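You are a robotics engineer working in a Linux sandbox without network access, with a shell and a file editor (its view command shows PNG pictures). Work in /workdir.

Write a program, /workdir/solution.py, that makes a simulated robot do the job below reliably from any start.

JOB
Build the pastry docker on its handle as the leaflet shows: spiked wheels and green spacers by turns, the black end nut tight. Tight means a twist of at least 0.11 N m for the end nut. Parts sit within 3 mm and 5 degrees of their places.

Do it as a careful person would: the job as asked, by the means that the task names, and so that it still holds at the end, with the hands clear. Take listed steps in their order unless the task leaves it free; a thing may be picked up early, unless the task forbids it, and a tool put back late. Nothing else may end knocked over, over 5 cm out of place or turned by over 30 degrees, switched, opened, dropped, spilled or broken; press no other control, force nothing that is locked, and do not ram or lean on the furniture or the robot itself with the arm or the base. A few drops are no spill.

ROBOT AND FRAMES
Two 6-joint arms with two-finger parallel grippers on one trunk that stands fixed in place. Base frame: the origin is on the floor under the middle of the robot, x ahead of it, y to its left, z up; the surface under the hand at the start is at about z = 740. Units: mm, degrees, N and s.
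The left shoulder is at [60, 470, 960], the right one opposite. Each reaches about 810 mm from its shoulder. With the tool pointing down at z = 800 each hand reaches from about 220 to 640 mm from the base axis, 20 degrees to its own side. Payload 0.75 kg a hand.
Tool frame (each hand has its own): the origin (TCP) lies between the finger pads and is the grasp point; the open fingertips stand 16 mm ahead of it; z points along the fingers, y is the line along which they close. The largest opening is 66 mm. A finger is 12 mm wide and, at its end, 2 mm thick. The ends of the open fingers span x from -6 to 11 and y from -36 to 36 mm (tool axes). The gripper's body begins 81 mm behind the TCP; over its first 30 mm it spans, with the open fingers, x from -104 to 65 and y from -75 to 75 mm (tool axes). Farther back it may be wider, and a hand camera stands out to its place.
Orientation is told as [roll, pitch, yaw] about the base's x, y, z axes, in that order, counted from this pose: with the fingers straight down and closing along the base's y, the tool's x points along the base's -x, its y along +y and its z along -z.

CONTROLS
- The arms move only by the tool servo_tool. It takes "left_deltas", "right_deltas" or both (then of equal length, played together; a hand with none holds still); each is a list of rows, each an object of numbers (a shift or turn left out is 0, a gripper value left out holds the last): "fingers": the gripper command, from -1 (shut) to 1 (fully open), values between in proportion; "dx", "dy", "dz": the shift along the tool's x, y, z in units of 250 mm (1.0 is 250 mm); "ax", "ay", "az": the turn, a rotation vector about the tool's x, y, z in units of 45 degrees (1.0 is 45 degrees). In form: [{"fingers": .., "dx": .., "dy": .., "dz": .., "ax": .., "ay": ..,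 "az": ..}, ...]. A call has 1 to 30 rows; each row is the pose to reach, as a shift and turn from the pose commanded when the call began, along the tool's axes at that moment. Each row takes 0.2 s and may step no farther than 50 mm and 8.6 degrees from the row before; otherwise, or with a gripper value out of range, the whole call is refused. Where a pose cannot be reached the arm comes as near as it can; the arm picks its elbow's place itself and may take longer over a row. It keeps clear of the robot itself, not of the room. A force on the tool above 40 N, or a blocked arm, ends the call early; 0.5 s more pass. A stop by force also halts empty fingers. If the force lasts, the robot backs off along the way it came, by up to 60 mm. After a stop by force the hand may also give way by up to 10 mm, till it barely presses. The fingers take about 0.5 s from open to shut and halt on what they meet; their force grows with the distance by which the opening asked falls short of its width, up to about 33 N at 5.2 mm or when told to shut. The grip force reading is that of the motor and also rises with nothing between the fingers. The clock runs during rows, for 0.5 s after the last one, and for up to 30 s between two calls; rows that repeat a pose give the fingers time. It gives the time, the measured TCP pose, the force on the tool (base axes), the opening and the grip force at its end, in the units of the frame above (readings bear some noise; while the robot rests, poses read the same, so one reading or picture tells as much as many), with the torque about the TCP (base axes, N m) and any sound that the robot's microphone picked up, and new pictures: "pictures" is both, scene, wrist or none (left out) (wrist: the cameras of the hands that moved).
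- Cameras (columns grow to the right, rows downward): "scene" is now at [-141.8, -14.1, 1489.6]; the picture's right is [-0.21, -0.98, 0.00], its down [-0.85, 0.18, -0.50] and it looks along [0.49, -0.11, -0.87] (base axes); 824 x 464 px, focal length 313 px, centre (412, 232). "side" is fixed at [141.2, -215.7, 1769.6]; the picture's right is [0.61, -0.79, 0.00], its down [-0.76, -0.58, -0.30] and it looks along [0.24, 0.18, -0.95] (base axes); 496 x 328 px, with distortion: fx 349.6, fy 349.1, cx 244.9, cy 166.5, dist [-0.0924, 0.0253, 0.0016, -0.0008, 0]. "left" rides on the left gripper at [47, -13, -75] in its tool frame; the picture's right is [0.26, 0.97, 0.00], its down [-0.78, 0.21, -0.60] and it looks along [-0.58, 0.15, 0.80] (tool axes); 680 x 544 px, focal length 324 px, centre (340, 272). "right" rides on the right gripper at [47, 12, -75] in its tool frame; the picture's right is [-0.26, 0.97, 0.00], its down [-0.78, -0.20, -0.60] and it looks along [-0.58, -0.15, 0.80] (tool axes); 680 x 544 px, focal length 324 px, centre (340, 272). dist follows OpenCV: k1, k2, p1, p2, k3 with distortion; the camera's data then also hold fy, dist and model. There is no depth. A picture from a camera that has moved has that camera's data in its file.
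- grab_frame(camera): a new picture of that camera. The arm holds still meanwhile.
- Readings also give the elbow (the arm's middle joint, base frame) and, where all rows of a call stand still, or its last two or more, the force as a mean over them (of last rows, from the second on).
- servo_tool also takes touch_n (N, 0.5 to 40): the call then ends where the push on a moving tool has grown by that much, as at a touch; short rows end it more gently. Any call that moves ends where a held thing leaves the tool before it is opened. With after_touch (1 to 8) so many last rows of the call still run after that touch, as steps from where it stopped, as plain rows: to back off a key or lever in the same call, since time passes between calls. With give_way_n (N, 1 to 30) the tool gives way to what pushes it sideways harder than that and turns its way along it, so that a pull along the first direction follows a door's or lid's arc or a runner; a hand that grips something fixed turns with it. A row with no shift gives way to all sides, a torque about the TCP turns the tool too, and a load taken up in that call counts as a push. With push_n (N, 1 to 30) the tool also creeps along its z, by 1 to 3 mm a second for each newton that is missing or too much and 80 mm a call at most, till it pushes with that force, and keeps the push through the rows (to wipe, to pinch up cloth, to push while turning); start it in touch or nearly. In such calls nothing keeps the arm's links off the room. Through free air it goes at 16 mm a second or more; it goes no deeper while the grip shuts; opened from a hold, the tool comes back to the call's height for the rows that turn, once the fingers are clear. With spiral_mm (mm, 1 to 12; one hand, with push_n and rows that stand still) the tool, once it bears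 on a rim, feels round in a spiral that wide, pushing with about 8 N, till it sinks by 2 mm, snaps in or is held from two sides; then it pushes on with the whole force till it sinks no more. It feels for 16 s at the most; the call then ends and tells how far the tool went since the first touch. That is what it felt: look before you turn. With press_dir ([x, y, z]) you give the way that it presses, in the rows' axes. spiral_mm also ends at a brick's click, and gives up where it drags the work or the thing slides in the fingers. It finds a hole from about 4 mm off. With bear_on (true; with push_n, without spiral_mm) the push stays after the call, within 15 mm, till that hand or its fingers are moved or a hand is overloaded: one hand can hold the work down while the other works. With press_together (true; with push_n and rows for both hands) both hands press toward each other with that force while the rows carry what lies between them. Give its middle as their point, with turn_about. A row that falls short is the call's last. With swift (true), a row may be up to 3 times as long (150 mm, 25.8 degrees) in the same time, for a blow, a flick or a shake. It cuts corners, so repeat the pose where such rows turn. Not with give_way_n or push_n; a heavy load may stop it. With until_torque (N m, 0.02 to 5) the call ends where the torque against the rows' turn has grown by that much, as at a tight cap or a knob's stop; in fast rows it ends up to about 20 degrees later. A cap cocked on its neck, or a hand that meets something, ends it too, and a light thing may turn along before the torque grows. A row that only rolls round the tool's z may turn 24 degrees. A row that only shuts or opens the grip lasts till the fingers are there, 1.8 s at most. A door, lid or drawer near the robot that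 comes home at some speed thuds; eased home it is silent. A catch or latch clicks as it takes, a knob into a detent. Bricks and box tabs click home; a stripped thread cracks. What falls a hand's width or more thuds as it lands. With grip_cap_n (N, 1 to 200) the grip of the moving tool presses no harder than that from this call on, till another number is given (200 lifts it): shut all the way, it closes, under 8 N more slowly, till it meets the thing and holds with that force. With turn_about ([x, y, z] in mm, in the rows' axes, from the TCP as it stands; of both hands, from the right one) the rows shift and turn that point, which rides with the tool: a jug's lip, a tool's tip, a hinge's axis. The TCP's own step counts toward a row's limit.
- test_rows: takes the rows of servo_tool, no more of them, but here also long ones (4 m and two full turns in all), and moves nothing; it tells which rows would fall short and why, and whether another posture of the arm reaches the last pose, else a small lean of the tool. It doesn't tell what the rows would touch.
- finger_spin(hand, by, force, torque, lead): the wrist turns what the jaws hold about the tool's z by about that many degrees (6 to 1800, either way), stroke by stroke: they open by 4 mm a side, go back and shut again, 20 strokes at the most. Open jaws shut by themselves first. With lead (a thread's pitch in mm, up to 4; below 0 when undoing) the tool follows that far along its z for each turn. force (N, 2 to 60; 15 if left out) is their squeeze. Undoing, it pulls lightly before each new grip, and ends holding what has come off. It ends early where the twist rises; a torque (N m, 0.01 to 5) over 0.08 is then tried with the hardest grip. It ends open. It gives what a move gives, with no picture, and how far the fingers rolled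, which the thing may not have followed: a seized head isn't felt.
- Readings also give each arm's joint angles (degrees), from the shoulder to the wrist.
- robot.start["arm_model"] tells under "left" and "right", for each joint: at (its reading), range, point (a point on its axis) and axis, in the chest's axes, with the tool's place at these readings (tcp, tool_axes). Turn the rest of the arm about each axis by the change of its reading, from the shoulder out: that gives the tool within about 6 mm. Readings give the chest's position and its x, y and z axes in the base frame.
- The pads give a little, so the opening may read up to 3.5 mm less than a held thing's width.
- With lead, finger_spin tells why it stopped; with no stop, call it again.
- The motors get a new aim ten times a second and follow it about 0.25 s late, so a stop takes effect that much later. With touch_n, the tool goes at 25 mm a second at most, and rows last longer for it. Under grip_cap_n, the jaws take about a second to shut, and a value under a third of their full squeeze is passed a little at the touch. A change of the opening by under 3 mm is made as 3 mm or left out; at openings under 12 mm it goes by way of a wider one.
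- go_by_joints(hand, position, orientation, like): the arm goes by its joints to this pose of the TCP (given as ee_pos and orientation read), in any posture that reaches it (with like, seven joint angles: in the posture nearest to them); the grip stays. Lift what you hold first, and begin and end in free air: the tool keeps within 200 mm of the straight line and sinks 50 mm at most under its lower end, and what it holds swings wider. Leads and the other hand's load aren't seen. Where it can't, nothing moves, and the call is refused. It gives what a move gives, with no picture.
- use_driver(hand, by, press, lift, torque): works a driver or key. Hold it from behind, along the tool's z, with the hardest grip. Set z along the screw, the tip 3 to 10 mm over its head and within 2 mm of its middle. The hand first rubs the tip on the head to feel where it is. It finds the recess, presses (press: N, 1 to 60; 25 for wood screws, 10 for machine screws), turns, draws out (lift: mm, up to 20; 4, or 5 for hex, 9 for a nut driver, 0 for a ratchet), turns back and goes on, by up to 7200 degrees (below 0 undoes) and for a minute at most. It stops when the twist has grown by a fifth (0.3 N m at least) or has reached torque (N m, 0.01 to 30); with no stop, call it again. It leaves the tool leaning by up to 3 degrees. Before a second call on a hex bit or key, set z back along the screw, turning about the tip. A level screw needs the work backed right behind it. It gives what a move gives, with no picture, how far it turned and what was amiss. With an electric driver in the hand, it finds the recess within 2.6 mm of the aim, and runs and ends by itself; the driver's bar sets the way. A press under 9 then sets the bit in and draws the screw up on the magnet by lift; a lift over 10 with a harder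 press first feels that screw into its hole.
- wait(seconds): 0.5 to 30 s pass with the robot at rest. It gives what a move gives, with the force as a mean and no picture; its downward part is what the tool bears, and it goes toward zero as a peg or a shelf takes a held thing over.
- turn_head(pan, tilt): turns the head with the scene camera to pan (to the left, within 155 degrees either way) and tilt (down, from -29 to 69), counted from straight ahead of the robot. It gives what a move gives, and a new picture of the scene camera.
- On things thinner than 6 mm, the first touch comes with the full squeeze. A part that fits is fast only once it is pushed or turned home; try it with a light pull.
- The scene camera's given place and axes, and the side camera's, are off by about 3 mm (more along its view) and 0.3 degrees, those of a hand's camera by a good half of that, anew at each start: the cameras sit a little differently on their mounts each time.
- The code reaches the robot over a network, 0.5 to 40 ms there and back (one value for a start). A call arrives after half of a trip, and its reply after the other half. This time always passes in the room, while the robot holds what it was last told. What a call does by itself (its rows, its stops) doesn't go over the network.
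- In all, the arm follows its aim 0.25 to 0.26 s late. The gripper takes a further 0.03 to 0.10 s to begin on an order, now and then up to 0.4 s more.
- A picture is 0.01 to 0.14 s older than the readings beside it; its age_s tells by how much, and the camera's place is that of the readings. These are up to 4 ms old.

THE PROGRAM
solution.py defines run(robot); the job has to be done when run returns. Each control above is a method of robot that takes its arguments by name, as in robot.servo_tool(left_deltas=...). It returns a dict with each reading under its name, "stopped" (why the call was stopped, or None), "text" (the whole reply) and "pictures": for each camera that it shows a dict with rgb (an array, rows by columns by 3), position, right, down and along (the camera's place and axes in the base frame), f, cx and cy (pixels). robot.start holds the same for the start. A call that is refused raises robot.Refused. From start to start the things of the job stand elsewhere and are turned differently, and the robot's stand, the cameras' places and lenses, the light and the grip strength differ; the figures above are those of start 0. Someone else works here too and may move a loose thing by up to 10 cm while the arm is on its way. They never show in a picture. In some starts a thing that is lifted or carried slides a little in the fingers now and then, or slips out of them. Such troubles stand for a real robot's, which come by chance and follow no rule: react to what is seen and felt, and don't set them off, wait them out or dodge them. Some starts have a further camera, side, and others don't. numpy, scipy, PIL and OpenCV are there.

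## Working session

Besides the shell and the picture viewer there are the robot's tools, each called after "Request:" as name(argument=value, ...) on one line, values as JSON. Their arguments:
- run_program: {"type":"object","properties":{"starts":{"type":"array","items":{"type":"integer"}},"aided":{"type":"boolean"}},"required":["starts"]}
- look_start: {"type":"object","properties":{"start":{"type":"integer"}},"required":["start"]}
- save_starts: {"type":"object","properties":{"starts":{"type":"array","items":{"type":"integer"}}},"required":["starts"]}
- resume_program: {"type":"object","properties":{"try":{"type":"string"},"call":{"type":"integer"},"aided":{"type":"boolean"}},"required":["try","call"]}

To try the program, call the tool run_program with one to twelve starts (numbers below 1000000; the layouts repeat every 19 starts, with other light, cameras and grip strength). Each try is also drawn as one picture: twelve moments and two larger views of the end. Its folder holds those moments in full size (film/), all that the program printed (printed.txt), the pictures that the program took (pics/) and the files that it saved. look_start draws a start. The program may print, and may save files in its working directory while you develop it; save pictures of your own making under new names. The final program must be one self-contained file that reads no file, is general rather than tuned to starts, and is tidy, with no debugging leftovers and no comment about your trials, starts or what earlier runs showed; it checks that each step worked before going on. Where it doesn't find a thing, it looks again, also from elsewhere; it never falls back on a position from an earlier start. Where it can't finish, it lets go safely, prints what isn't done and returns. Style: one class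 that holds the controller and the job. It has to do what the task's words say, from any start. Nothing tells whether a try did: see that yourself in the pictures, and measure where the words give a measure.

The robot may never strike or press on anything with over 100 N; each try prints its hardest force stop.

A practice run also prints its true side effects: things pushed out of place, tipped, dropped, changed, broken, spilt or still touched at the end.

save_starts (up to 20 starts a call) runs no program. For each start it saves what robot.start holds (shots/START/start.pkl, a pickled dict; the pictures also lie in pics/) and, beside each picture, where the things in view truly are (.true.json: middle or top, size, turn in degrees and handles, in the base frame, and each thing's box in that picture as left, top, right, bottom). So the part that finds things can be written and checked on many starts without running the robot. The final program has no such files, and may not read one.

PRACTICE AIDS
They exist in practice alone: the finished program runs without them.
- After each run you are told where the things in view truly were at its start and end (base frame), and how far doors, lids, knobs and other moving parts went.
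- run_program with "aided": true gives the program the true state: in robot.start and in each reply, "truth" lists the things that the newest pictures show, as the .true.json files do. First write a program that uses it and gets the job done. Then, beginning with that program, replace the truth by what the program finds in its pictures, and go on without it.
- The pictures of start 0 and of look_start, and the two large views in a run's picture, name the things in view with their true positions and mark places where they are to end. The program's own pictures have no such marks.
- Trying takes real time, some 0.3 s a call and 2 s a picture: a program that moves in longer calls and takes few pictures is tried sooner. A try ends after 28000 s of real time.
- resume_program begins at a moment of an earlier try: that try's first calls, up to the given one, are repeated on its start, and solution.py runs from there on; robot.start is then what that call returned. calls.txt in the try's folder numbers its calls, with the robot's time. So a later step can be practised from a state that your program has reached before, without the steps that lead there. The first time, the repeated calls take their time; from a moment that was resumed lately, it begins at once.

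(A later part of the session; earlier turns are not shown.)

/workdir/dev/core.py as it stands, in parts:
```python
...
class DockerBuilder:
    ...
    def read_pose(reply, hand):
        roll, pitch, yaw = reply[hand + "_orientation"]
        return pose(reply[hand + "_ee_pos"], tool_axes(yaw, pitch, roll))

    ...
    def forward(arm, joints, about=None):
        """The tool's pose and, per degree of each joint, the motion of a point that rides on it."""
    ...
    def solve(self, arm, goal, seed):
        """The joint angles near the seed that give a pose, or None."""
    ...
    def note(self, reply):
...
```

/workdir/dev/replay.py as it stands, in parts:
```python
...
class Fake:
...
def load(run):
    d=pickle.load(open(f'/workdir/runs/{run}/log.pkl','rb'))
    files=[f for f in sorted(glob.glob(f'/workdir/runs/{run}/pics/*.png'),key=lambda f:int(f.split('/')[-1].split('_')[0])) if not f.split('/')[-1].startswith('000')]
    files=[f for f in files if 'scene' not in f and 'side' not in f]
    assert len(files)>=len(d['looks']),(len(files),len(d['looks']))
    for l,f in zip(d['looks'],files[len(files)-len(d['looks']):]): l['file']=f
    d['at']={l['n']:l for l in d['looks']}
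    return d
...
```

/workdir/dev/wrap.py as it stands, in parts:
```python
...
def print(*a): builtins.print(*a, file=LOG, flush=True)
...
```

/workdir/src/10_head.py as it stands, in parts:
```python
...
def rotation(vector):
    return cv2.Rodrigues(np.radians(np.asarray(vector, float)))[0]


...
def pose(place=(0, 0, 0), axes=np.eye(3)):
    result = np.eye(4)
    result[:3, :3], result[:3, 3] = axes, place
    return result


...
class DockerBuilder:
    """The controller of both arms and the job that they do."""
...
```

```bash
cd /workdir && cut -c1-250 runs/008_start1/log.txt
```

```text
[319 t=390]   held True [ 0.1  0.1 17.3] change [-0.9 -0.2  1.5  0.5 -0.1 -0.5] opening 23.4
[320 t=391]   move right 2 to [ 360.9 -115.4  893.3] miss [ 1.7  1.3  0.5  0.3 -0.   0.1] F [1.6 2.2 3.5]   [362.0, -111.0, 885.0]
[321 t=392]   move right 1 to [ 360.9 -115.4  893.3] miss [ 1.1  0.7 -0.   0.1 -0.1  0. ] F [ 4.9  5.1 -1.6]   [361.0, -112.0, 884.0]
[322 t=392]   move right 1 to [ 360.9 -115.4  893.3] miss [-0.6 -0.4 -1.7 -0.3  0.2  0. ] F [ 7.5  8.4 -0.7]   [359.0, -113.0, 883.0]
[323 t=394]   move right 3 to [ 360.9 -115.3  886.3] miss [-1.3  2.   3.2  0.3 -0.5  0.1] F [ 2.9  5.4 15.4]   [359.0, -110.0, 881.0]
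[324 t=397] roll -206.78296603055838 j6 -164.7 tool [ 360.1 -113.7  889. ] F [ 0.3  1.5 12.9] T [0.0, 0.02, -0.05] open 23.4 30.1 None [([358.0, -111.0, 880.0], 145.0, 0), ([442.0, -118.0, 815.0], -94.0, 3)]
[325 t=400] roll 165 j6 -1.2 tool [ 360.3 -114.9  888.9] F [-3.8 -2.3 12.4] T [0.14, -0.04, 0.03] open 23.4 29.8 None [([359.0, -111.0, 880.0], -19.0, 1), ([443.0, -118.0, 814.0], -96.0, 2)]
[326 t=403] roll 165 j6 163.8 tool [ 360.  -114.9  889.3] F [ 0.4  1.2 13.6] T [-0.09, 0.06, 0.11] open 23.4 29.5 None [([358.0, -112.0, 881.0], 176.0, 1), ([444.0, -118.0, 812.0], -95.0, 0)]
[327 t=404]   fingers right 36 -> 36.4 0.1 F [0.3 1.7 1.8] 
[328 t=407] roll -329.7953947831444 j6 -164.5 tool [ 359.2 -117.3  881.1] F [1.8 0.9 2.4] T [-0.16, 0.2, -0.01] open 36.4 0.0 None [([359.0, -113.0, 880.0], 176.0, 5), ([445.0, -118.0, 812.0], -95.0, 0)]
[329 t=409]   fingers right 0 -> 23.6 11.8 F [0.5 0.7 2.7] 
[330 t=412] roll 165 j6 -0.3 tool [ 356.9 -115.4  881. ] F [-1.   0.   2.6] T [-0.02, 0.03, 0.02] open 23.0 10.1 None [([357.0, -112.0, 883.0], 15.0, 17), ([445.0, -119.0, 812.0], -94.0, 1)]
[331 t=414] roll 165 j6 164.7 tool [ 356.6 -117.2  879.6] F [-4.3 -4.2 -0.7] T [0.2, -0.13, 0.01] open 22.8 10.5 None [([354.0, -116.0, 881.0], -150.0, 15), ([445.0, -119.0, 812.0], -94.0, 1)]
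[332 t=415]   fingers right 36 -> 35.8 0.1 F [1.4 2.4 1.7] 
[333 t=419] roll -330.10551603406145 j6 -164.5 tool [ 358.6 -118.2  879.7] F [1.  1.5 2.1] T [-0.19, 0.13, 0.0] open 35.8 0.2 None [([357.0, -115.0, 877.0], -118.0, 38), ([445.0, -118.0, 812.0], -95.0, 0)]
[334 t=420]   fingers right 0 -> 24.0 10.3 F [-2.3 -2.7 -0.1] 
[335 t=424] roll 165 j6 -0.8 tool [ 357.8 -118.1  879.7] F [-2.3 -1.7  0.5] T [-0.13, 0.04, 0.04] open 20.4 11.8 None [([354.0, -118.0, 892.0], 26.0, 12), ([445.0, -119.0, 812.0], -95.0, 1)]
[336 t=426] roll 165 j6 164.4 tool [ 357.7 -118.1  879.7] F [-2.7 -2.5  0.6] T [-0.04, -0.02, 0.01] open 20.4 11.5 None [([359.0, -112.0, 892.0], -140.0, 11), ([445.0, -119.0, 812.0], -95.0, 1)]
[337 t=427]   fingers right 36 -> 36.2 0.0 F [-1.5 -0.6  1.9] 
[338 t=431] roll -329.8756737451232 j6 -164.6 tool [ 358.2 -118.3  879.7] F [-0.2 -1.4  1.7] T [-0.14, 0.16, 0.0] open 36.2 0.0 None [([360.0, -111.0, 880.0], -134.0, 0), ([444.0, -118.0, 812.0], -95.0, 0)]
[339 t=432]   fingers right 0 -> 23.8 10.3 F [ 0.2 -0.1  2.4] 
[340 t=437] roll 165 j6 -0.6 tool [ 361.6 -116.2  879.9] F [ 1.4  0.5 -0.5] T [0.29, -0.16, 0.0] open 23.8 9.0 None [([360.0, -115.0, 879.0], 68.0, 2), ([444.0, -119.0, 812.0], -94.0, 2)]
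[341 t=440] roll 165 j6 164.5 tool [ 359.7 -117.2  879.5] F [ 2.1  1.6 -0.1] T [0.12, 0.07, -0.01] open 23.6 12.4 None [([359.0, -113.0, 879.0], -97.0, 1), ([443.0, -118.0, 812.0], -94.0, 1)]
[342 t=441]   fingers right 36 -> 35.6 0.0 F [2.  0.8 0.7] 
[343 t=444] roll -329.8921122313184 j6 -164.1 tool [ 357.4 -116.5  878.7] F [1.3 0.2 1.4] T [0.09, -0.01, -0.01] open 35.6 0.1 None [([359.0, -113.0, 879.0], -97.0, 1), ([442.0, -118.0, 812.0], -94.0, 1)]
[344 t=450]   fingers right 0 -> 29.6 10.4 F [-3.8 -2.7  1.6] 
[345 t=454] roll 165 j6 -0.4 tool [ 357.4 -118.5  878.8] F [ 0.3 -0.7  5.2] T [-0.06, -0.11, 0.08] open 27.0 11.1 None [([359.0, -107.0, 878.0], 148.0, 2), ([442.0, -117.0, 812.0], -96.0, 2)]
  [346] servo_tool {'until_torque': 0.1} stopped: stopped in row 9 (right hand): the torque grew by the amount asked; the commanded pose is now the measured one | right joints allow a turn about the tool's z of: [60.0, -280.0] / stopped in row 9 (rig
[346 t=457] roll 165 j6 112.5 tool [ 349.1 -103.1  879.3] F [-0.1  3.3 -0.3] T [-0.21, 0.1, 0.14] open 12.4 3.2 stopped in row 9 (right hand): the torque grew by the amount asked; the commanded pose is now the measured one [([361.0, -115.0, 878.0], 9
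```

```bash
cd /workdir && cat > dev/statics.py <<'EOF'
from replay import *
def track(run,hand='right'):
    d=pickle.load(open(f'/workdir/runs/{run}/log.pkl','rb')); b=DockerBuilder(Fake(d['start'])); arm=b.arms[hand]
    cmd=b.read_pose(d['start'],hand); qc=arm.motors.copy(); out=[]
    for n,name,kw,r in d['log']:
        if name=='grab_frame': continue
        if name!='servo_tool': break
        q0=arm.motors.copy(); qc0=qc.copy(); b.note(r); rows=kw.get(hand+'_deltas'); prev=qc0; way=np.zeros(6)
        if rows:
            for w in rows:
                c=cmd@pose([250*w.get(k,0) for k in('dx','dy','dz')],rotation([45*w.get(k,0) for k in('ax','ay','az')]))
                qc=b.solve(arm,c,qc); way=np.where(np.abs(qc-prev)>0.03,np.sign(qc-prev),way); prev=qc
            cmd=c
        if r['stopped']: cmd=b.read_pose(r,hand); qc=arm.motors.copy()
        J=b.forward(arm,arm.motors)[1]; F=np.array(r[hand+'_wrist_force']); T=np.array(r[hand+'_wrist_torque'])
        tau=np.degrees(J[:3].T@F)/1000+J[3:].T@T
        out.append(Record(n=n,lag=qc-arm.motors,tau=tau,dq=arm.motors-q0,dc=qc-qc0,q=arm.motors.copy(),F=F,way=way,rows=len(rows or []),p=b.read_pose(r,hand)[:3,3],c=cmd[:3,3].copy()))
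    return out
if __name__=='__main__':
  for run in ('007_start0','007_start1'):
    o=track(run); L=np.array([x.lag for x in o]); T=np.array([x.tau for x in o])
    for j in range(6):
        A=np.c_[L[:,j],np.ones(len(L))]; k=np.linalg.lstsq(A,T[:,j],rcond=None)[0]; print(run,j,'Nm/deg',k,'res',np.std(T[:,j]-A@k).round(3),'tau sd',T[:,j].std().round(3),'lag range',L[:,j].min().round(2),L[:,j].max().round(2))
  for x in o[-32:]: print(x.n,x.rows,'dq',x.dq,'lag',x.lag,'tau',x.tau)
EOF
python3 dev/statics.py
```

```text
007_start0 0 Nm/deg [-2.05  0.11] res 0.343 tau sd 0.619 lag range -1.55 0.35
007_start0 1 Nm/deg [-1.47 -1.22] res 1.46 tau sd 2.091 lag range -2.67 1.81
007_start0 2 Nm/deg [-2.48  0.28] res 1.692 tau sd 1.954 lag range -0.44 1.83
007_start0 3 Nm/deg [-0.4  -0.07] res 0.19 tau sd 0.247 lag range -2.12 0.45
007_start0 4 Nm/deg [-1.6  -0.59] res 1.141 tau sd 1.333 lag range -1.43 0.44
007_start0 5 Nm/deg [-0.07  0.02] res 0.043 tau sd 0.047 lag range -0.48 0.98
007_start1 0 Nm/deg [-0.48  0.05] res 0.303 tau sd 0.32 lag range -0.43 0.53
007_start1 1 Nm/deg [-0.73 -0.57] res 1.65 tau sd 1.805 lag range -2.67 1.44
007_start1 2 Nm/deg [-1.77 -0.27] res 2.126 tau sd 2.411 lag range -1.88 2.8
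007_start1 3 Nm/deg [-0.09  0.01] res 0.131 tau sd 0.134 lag range -0.9 0.68
007_start1 4 Nm/deg [-0.32 -0.22] res 1.469 tau sd 1.477 lag range -2.2 0.86
007_start1 5 Nm/deg [-0.01  0.  ] res 0.035 tau sd 0.035 lag range -0.66 1.0
280 0 dq [0. 0. 0. 0. 0. 0.] lag [ 0.53 -0.03 -0.28 -0.43  0.36  0.64] tau [-0.19 -0.56 -2.75 -0.02 -1.41  0.03]
281 0 dq [0. 0. 0. 0. 0. 0.] lag [ 0.53 -0.03 -0.28 -0.43  0.36  0.64] tau [-0.02 -0.42 -2.51  0.08 -1.33  0.04]
283 0 dq [0. 0. 0. 0. 0. 0.] lag [ 0.53 -0.03 -0.28 -0.43  0.36  0.64] tau [ 0.06 -0.17 -2.41  0.08 -1.47 -0.  ]
284 0 dq [ 0. -0.  0. -0. -0.  0.] lag [ 0.53 -0.03 -0.28 -0.43  0.36  0.64] tau [-0.01 -0.15 -2.32  0.04 -1.45 -0.01]
285 18 dq [ 28.14  75.29 -76.48  -1.06   3.05  40.32] lag [-0.18  0.42 -0.43  0.12  0.19 -0.23] tau [0.3  1.32 3.31 0.15 2.61 0.03]
287 3 dq [-0.47  2.39  1.7   0.13 -4.72  0.41] lag [-0.04 -0.2   2.09  0.14 -1.4   0.35] tau [ 0.13 -1.87 -1.8  -0.01 -0.71 -0.07]
289 1 dq [ 0.1  -0.19  2.27 -0.58 -1.55  1.01] lag [ 0.21 -2.67  1.92  0.12 -1.31  0.03] tau [-0.03 -1.04 -4.31  0.09 -3.5   0.01]
290 2 dq [ 0.22 -1.24  0.43  0.51 -0.19 -0.33] lag [ 0.2  -2.49  0.66  0.23 -0.54 -0.27] tau [ 0.19  2.44  1.39 -0.02  0.04  0.03]
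291 4 dq [ 0.    1.91 -0.06  0.06 -2.98 -0.31] lag [ 0.21  0.37  0.23  0.17 -0.53  0.04] tau [-0.32  0.74  2.67 -0.14  2.29  0.01]
292 1 dq [ 0.04  0.45 -0.01 -0.39  0.07  0.26] lag [ 0.17  0.55 -0.05  0.19  0.26  0.09] tau [-0.15  0.59  3.43 -0.12  2.87 -0.05]
293 1 dq [ 0.    0.2  -0.33 -0.02  0.54  0.01] lag [ 0.17  0.35  0.28  0.21 -0.29  0.07] tau [-0.12 -0.72  2.15 -0.13  2.36 -0.02]
294 5 dq [ 0.09 -3.2  -0.36  0.24  4.05  0.16] lag [ 0.07 -2.27  0.41  0.35 -0.55 -0.1 ] tau [-0.19  2.16  0.58 -0.17 -0.61 -0.03]
296 13 dq [-10.1  -29.79  31.73   0.49  -1.79 -33.24] lag [-0.29 -0.42  0.2   0.1   0.   -0.29] tau [ 0.23 -0.72 -2.24  0.07 -1.35 -0.04]
297 2 dq [-0.23  0.18 -0.86  0.04 -0.02 -0.23] lag [-0.27  0.59 -0.44  0.06  0.19 -0.29] tau [ 0.54  0.68  3.37  0.04  2.04 -0.  ]
299 3 dq [-0.02  1.27  0.37  0.08 -1.28 -0.12] lag [ 0.03  0.58  0.34 -0.02 -0.14  0.09] tau [-0.25 -0.67  0.07 -0.08  0.25  0.02]
300 4 dq [ 0.    0.97  0.67  0.02 -1.5   0.01] lag [ 0.2   0.48  0.65 -0.12 -0.37  0.36] tau [-0.2  -1.42 -1.5  -0.06 -0.36 -0.  ]
301 2 dq [ 0.21  0.34  1.12 -0.19 -1.72  0.8 ] lag [ 0.17  0.77  0.36 -0.03 -0.11 -0.17] tau [-0.91 -1.89 -1.97 -0.25 -0.48  0.01]
302 1 dq [-0.    0.26 -0.03  0.05  0.28 -0.22] lag [ 0.17  0.51  0.38 -0.08 -0.39  0.04] tau [ 0.14 -0.5   0.87  0.1   0.68  0.04]
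303 3 dq [ 0.25 -2.38 -2.12 -0.28  3.86  0.04] lag [-0.09 -1.61 -0.02  0.18 -0.15 -0.4 ] tau [0.11 2.4  1.69 0.09 0.05 0.03]
305 11 dq [-16.39   2.67  13.84   1.51 -16.74  -7.09] lag [-0.09  0.84 -0.16 -0.52  0.42  0.31] tau [-0.17 -1.45 -1.65 -0.07 -0.41 -0.03]
307 1 dq [-0.    0.18  0.03  0.02  0.15 -0.01] lag [-0.09  0.66 -0.19 -0.54  0.27  0.32] tau [ 0.25 -0.55  0.84  0.1   0.61  0.02]
308 3 dq [-0.04  3.86 -0.36 -1.68 -4.33  0.89] lag [ 0.17  0.64 -0.33 -0.72 -0.16  0.74] tau [-0.35 -0.13  1.3  -0.05  1.04  0.04]
310 6 dq [ 0.37  3.29  0.57 -0.27 -3.94  1.03] lag [ 0.02  0.98  0.03 -0.69 -0.05  0.16] tau [ 0.46 -1.45 -1.26  0.18 -0.21 -0.  ]
311 1 dq [-0.33  0.4   0.01  0.26 -0.01 -0.71] lag [-0.21  0.94 -0.83 -0.42  0.52  0.19] tau [ 0.23  0.04  2.53 -0.03  1.43 -0.03]
312 1 dq [-0.1   0.13 -0.33  0.04  0.42 -0.12] lag [ 0.19  0.8  -0.67 -0.83  0.21  0.66] tau [-0.29  1.06  3.26 -0.25  1.61 -0.06]
313 1 dq [ 0.38  0.01  0.01 -0.25 -0.27  0.35] lag [ 0.12 -1.45  0.26 -0.82 -0.14  0.53] tau [ 0.1   0.4  -2.47  0.12 -1.52  0.05]
314 1 dq [ 0.14 -0.    0.   -0.32  0.03  0.47] lag [-0.02 -1.45  0.25 -0.49 -0.17  0.06] tau [-0.19 -1.04 -1.6  -0.11 -0.86 -0.05]
315 5 dq [-0.53 -4.23 -0.7   0.74  4.85 -1.07] lag [-0.23 -1.69 -0.12 -0.3   0.06  0.14] tau [ 0.28  2.23  1.92  0.01  0.34 -0.04]
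317 12 dq [ 17.1   -8.66 -11.06  -0.8   19.69   7.5 ] lag [ 0.    0.96 -0.19 -0.18 -0.04  0.08] tau [-0.16 -0.81  0.08 -0.01  0.6   0.02]
318 3 dq [-0.69  2.13 -0.87  0.74 -0.21 -0.96] lag [-0.17  0.87 -0.84  0.17 -0.03 -0.37] tau [ 0.71  0.84  3.33  0.15  2.3  -0.03]
320 2 dq [ 0.11  0.66  0.02  0.33 -0.79 -0.44] lag [ 0.06  0.61  0.49  0.17 -0.44 -0.28] tau [ 0.01 -1.5  -1.18 -0.04 -0.05 -0.02]
321 5 dq [ 0.05  0.13  0.67  0.3  -1.41 -0.22] lag [ 0.    0.95  0.91 -0.13 -0.53  0.37] tau [-0.07 -7.01 -5.76 -0.04 -0.87 -0.06]
```

```bash
cd /workdir && ls && wc -l src/* dev/*.py && cat mk.sh && cat src/10_head.py
```

```text
dev
mk.sh
pics
runs
shots
solution.py
src
start0
truth.py
   145 src/10_head.py
   157 src/20_kin.py
   416 src/30_vision.py
   105 src/40_plan.py
   146 src/50_job.py
    37 dev/base.py
     8 dev/cam.py
   969 dev/core.py
    18 dev/e1.py
    30 dev/e2.py
    23 dev/e3.py
    63 dev/edge.py
    24 dev/kin.py
    32 dev/replay.py
    14 dev/sheet.py
    24 dev/statics.py
    19 dev/t1.py
    53 dev/t10.py
    21 dev/t11.py
     9 dev/t12.py
    17 dev/t13.py
    19 dev/t14.py
    12 dev/t15.py
    12 dev/t16.py
    20 dev/t17.py
     7 dev/t18.py
    10 dev/t19.py
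    15 dev/t2.py
    19 dev/t20.py
    33 dev/t21.py
    48 dev/t3.py
    21 dev/t4.py
    71 dev/t5.py
    28 dev/t6.py
    20 dev/t7.py
    18 dev/t8.py
    11 dev/t9.py
    15 dev/why.py
   134 dev/wrap.py
    29 dev/x1.py
  2872 total
#!/bin/sh
# mk.sh dev|final [extra file]
cd /workdir
cat src/[0-9]*.py > dev/core.py
if [ "$1" = final ]; then cp dev/core.py solution.py; else cat dev/core.py dev/wrap.py $2 > solution.py; fi
python3 -c "import ast;ast.parse(open('solution.py').read())" && wc -l solution.py
"""Builds the pastry docker: five wheels and four spacers by turns, then the end nut.

The hand cameras find the parts and the cradle by their outlines. Every picture also corrects an
estimate of how far the joints truly are from their readings, so all poses in the job are true
poses in one map. Lengths are in mm, angles in degrees, poses are 4 x 4 matrices.
"""
from types import SimpleNamespace as Record

import cv2
import numpy as np
from scipy import ndimage


# ---------------------------------------------------------------- geometry

def rotation(vector):
    return cv2.Rodrigues(np.radians(np.asarray(vector, float)))[0]


def rotation_vector(matrix):
    return np.degrees(cv2.Rodrigues(np.ascontiguousarray(matrix[:3, :3]))[0].ravel())


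def pose(place=(0, 0, 0), axes=np.eye(3)):
    result = np.eye(4)
    result[:3, :3], result[:3, 3] = axes, place
    return result


def inverse(frame):
    return pose(-frame[:3, :3].T @ frame[:3, 3], frame[:3, :3].T)


def carry(frame, points):
    return np.asarray(points, float) @ frame[:3, :3].T + frame[:3, 3]


def nudged(frame, shift=(0, 0, 0), turn=(0, 0, 0)):
    """The pose shifted and turned about its own origin, both along the outer axes."""
    return pose(frame[:3, 3] + shift, rotation(turn) @ frame[:3, :3])


def difference(frame, other):
    """The shift and turn that take the other pose to this one."""
    return np.r_[frame[:3, 3] - other[:3, 3], rotation_vector(frame[:3, :3] @ other[:3, :3].T)]


def tool_axes(yaw, pitch=0.0, roll=0.0):
    return (rotation((0, 0, yaw)) @ rotation((0, pitch, 0)) @ rotation((roll, 0, 0))
            @ np.diag([-1.0, 1.0, -1.0]))


def heading(vector):
    return np.degrees(np.arctan2(vector[1], vector[0]))


def lathe(profile, sides=32):
    """Corners of a body of revolution about z, from (radius, height) pairs."""
    angle = np.arange(sides) * 2 * np.pi / sides
    return np.vstack([np.c_[r * np.cos(angle), r * np.sin(angle), np.full(sides, z)] for r, z in profile])


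def box(xs, ys, zs):
    return np.array([(x, y, z) for x in xs for y in ys for z in zs], float)


def lying(points):
    """A body of revolution about z laid along x."""
    return points[:, [2, 0, 1]]


def gap_to_box(points, corners):
    outside = np.maximum(corners.min(axis=0) - points, points - corners.max(axis=0))
    return np.linalg.norm(np.maximum(outside, 0), axis=1).min()


# ---------------------------------------------------------------- the robot and the kit

TABLE = 740.0
HANDS = ("right", "left")
JOINTS = [0, 1, 3, 4, 5, 6]                 # the joints that move, among the seven that are read
DEAD_BAND = np.array([0.15, 1.05, 0.38, 0.18, 0.25, 0.15])  # how far friction holds each joint back
FULL_OPENING = 66.0
FINGERTIP = 16.0
TRAVEL_HEIGHT = 915.0                       # the fingertips pass over the axle
HOVER = 60.0                                # how far over a grasp the hand first looks
SURVEY = {"left": [(290, 190, 990, -10, 20), (400, 130, 950, -20, 0), (310, 60, 960, -25, 12)],
          "right": [(290, -340, 990, 0, 22), (420, -290, 960, 10, 0), (300, -150, 980, 0, 20)]}
DECK = box((-300, 178), (-700, 700), (0, 833))
HAND = np.vstack([box(np.linspace(-28, 28, 4), np.linspace(-75, 75, 11), (-81, -112)),     # rail
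                  box((38, 52, 65), (-25, 0, 25), (-63, -88)),                             # camera
                  box((-104, -88, -72, -56), (-22, -7, 7, 22), (-96, -140)),               # housing
                  lathe([(35, -140), (35, -180), (35, -225)], 8)])                         # wrist

# Outlines are unions of convex bodies. A part's origin is the middle of its underside.
SPIKE = lying(lathe([(2.9, 18.4), (1.0, 26.9)], 12)) + (0, 0, 5)
KINDS = {
    "wheel": Record(radius=27.0, height=10.0, shade="bright", support=0.5, tilt_floor=0.7, opening=66.0, seat=4.3,
                    bodies=[lathe([(18.5, 0), (18.9, 0.4), (18.9, 9.6), (18.5, 10)], 48)]
                    + [SPIKE @ rotation((0, 0, 30 * k)).T for k in range(12)]),
    "spacer": Record(radius=9.5, height=10.0, shade="green", support=0.72, tilt_floor=4.0, opening=36.0, seat=4.3,
                     bodies=[lathe([(9.1, 0), (9.5, 0.4), (9.5, 9.6), (9.1, 10)])]),
    "nut": Record(radius=12.5, height=16.0, shade="dark", support=0.72, tilt_floor=6.0, opening=42.0, seat=0.0,
                  bodies=[lathe([(12.25, 0), (12.25, 8.5), (11.8, 12.3), (7, 15.3), (1, 16)])]),
}
ORDER = ["wheel", "spacer"] * 4 + ["wheel", "nut"]

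# The cradle's origin is on the table under the axle; its x runs along the handle.
COLLAR, SHOULDER, AXLE_TIP = 34.0, 123.0, 133.0
LEAFLET_FOOT, LEAFLET_LEAN = 215.0, 0.36    # the leaflet stands at least this far behind the axle
CRADLE = [box((-26, 191.3), (-32, 32), (0, 10)), box((96.5, 187), (-24.1, 24.1), (10, 80.8))]
HANDLE = [lying(lathe([(12, 72), (12, 177)], 16)) + (0, 0, 77), lying(lathe([(4, 43), (4, 75)], 8)) + (0, 0, 77),
          lathe([(4, 20), (4, 80)], 8) + (47, 0, 0), lathe([(4, 20), (4, AXLE_TIP)], 12)]


def drum(name):
    """The cylinder that a part just fits into."""
    return lathe([(KINDS[name].radius, 0), (KINDS[name].radius, KINDS[name].height)])


def finger_bodies(opening):
    """The two finger blades, then the two finger roots, in the tool frame."""
    blade = np.array([(9.4, -0.3, 16), (-0.4, -0.3, 16), (9.4, 1.6, 16), (-0.4, 1.6, 16), (19.5, 4.9, -38),
                      (19.5, 27.7, -38), (-27, 7.1, -58), (-27, 25, -58)])
    root = box((-27, 24), (5.5, 30), (-43, -66))
    return [(body + (0, opening / 2, 0)) * (1, side, 1) for body in (blade, root) for side in (-1, 1)]


class Trouble(Exception):
    """A step of the job could not be done."""


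class DockerBuilder:
    """The controller of both arms and the job that they do."""

    def __init__(self, robot):
        self.robot = robot
        self.arms = {hand: self.make_arm(hand) for hand in HANDS}
        self.note(robot.start)
        # The map: joint errors of both arms, the cradle's x, y and yaw, then x and y of each part.
        self.state, self.covariance = np.zeros(15), np.zeros((15, 15))
        self.cradle_found, self.state_at_axle, self.tip = False, None, np.zeros(3)
        self.parts, self.stack = [], []
        for arm in self.arms.values():
            self.start_estimate(arm)
```

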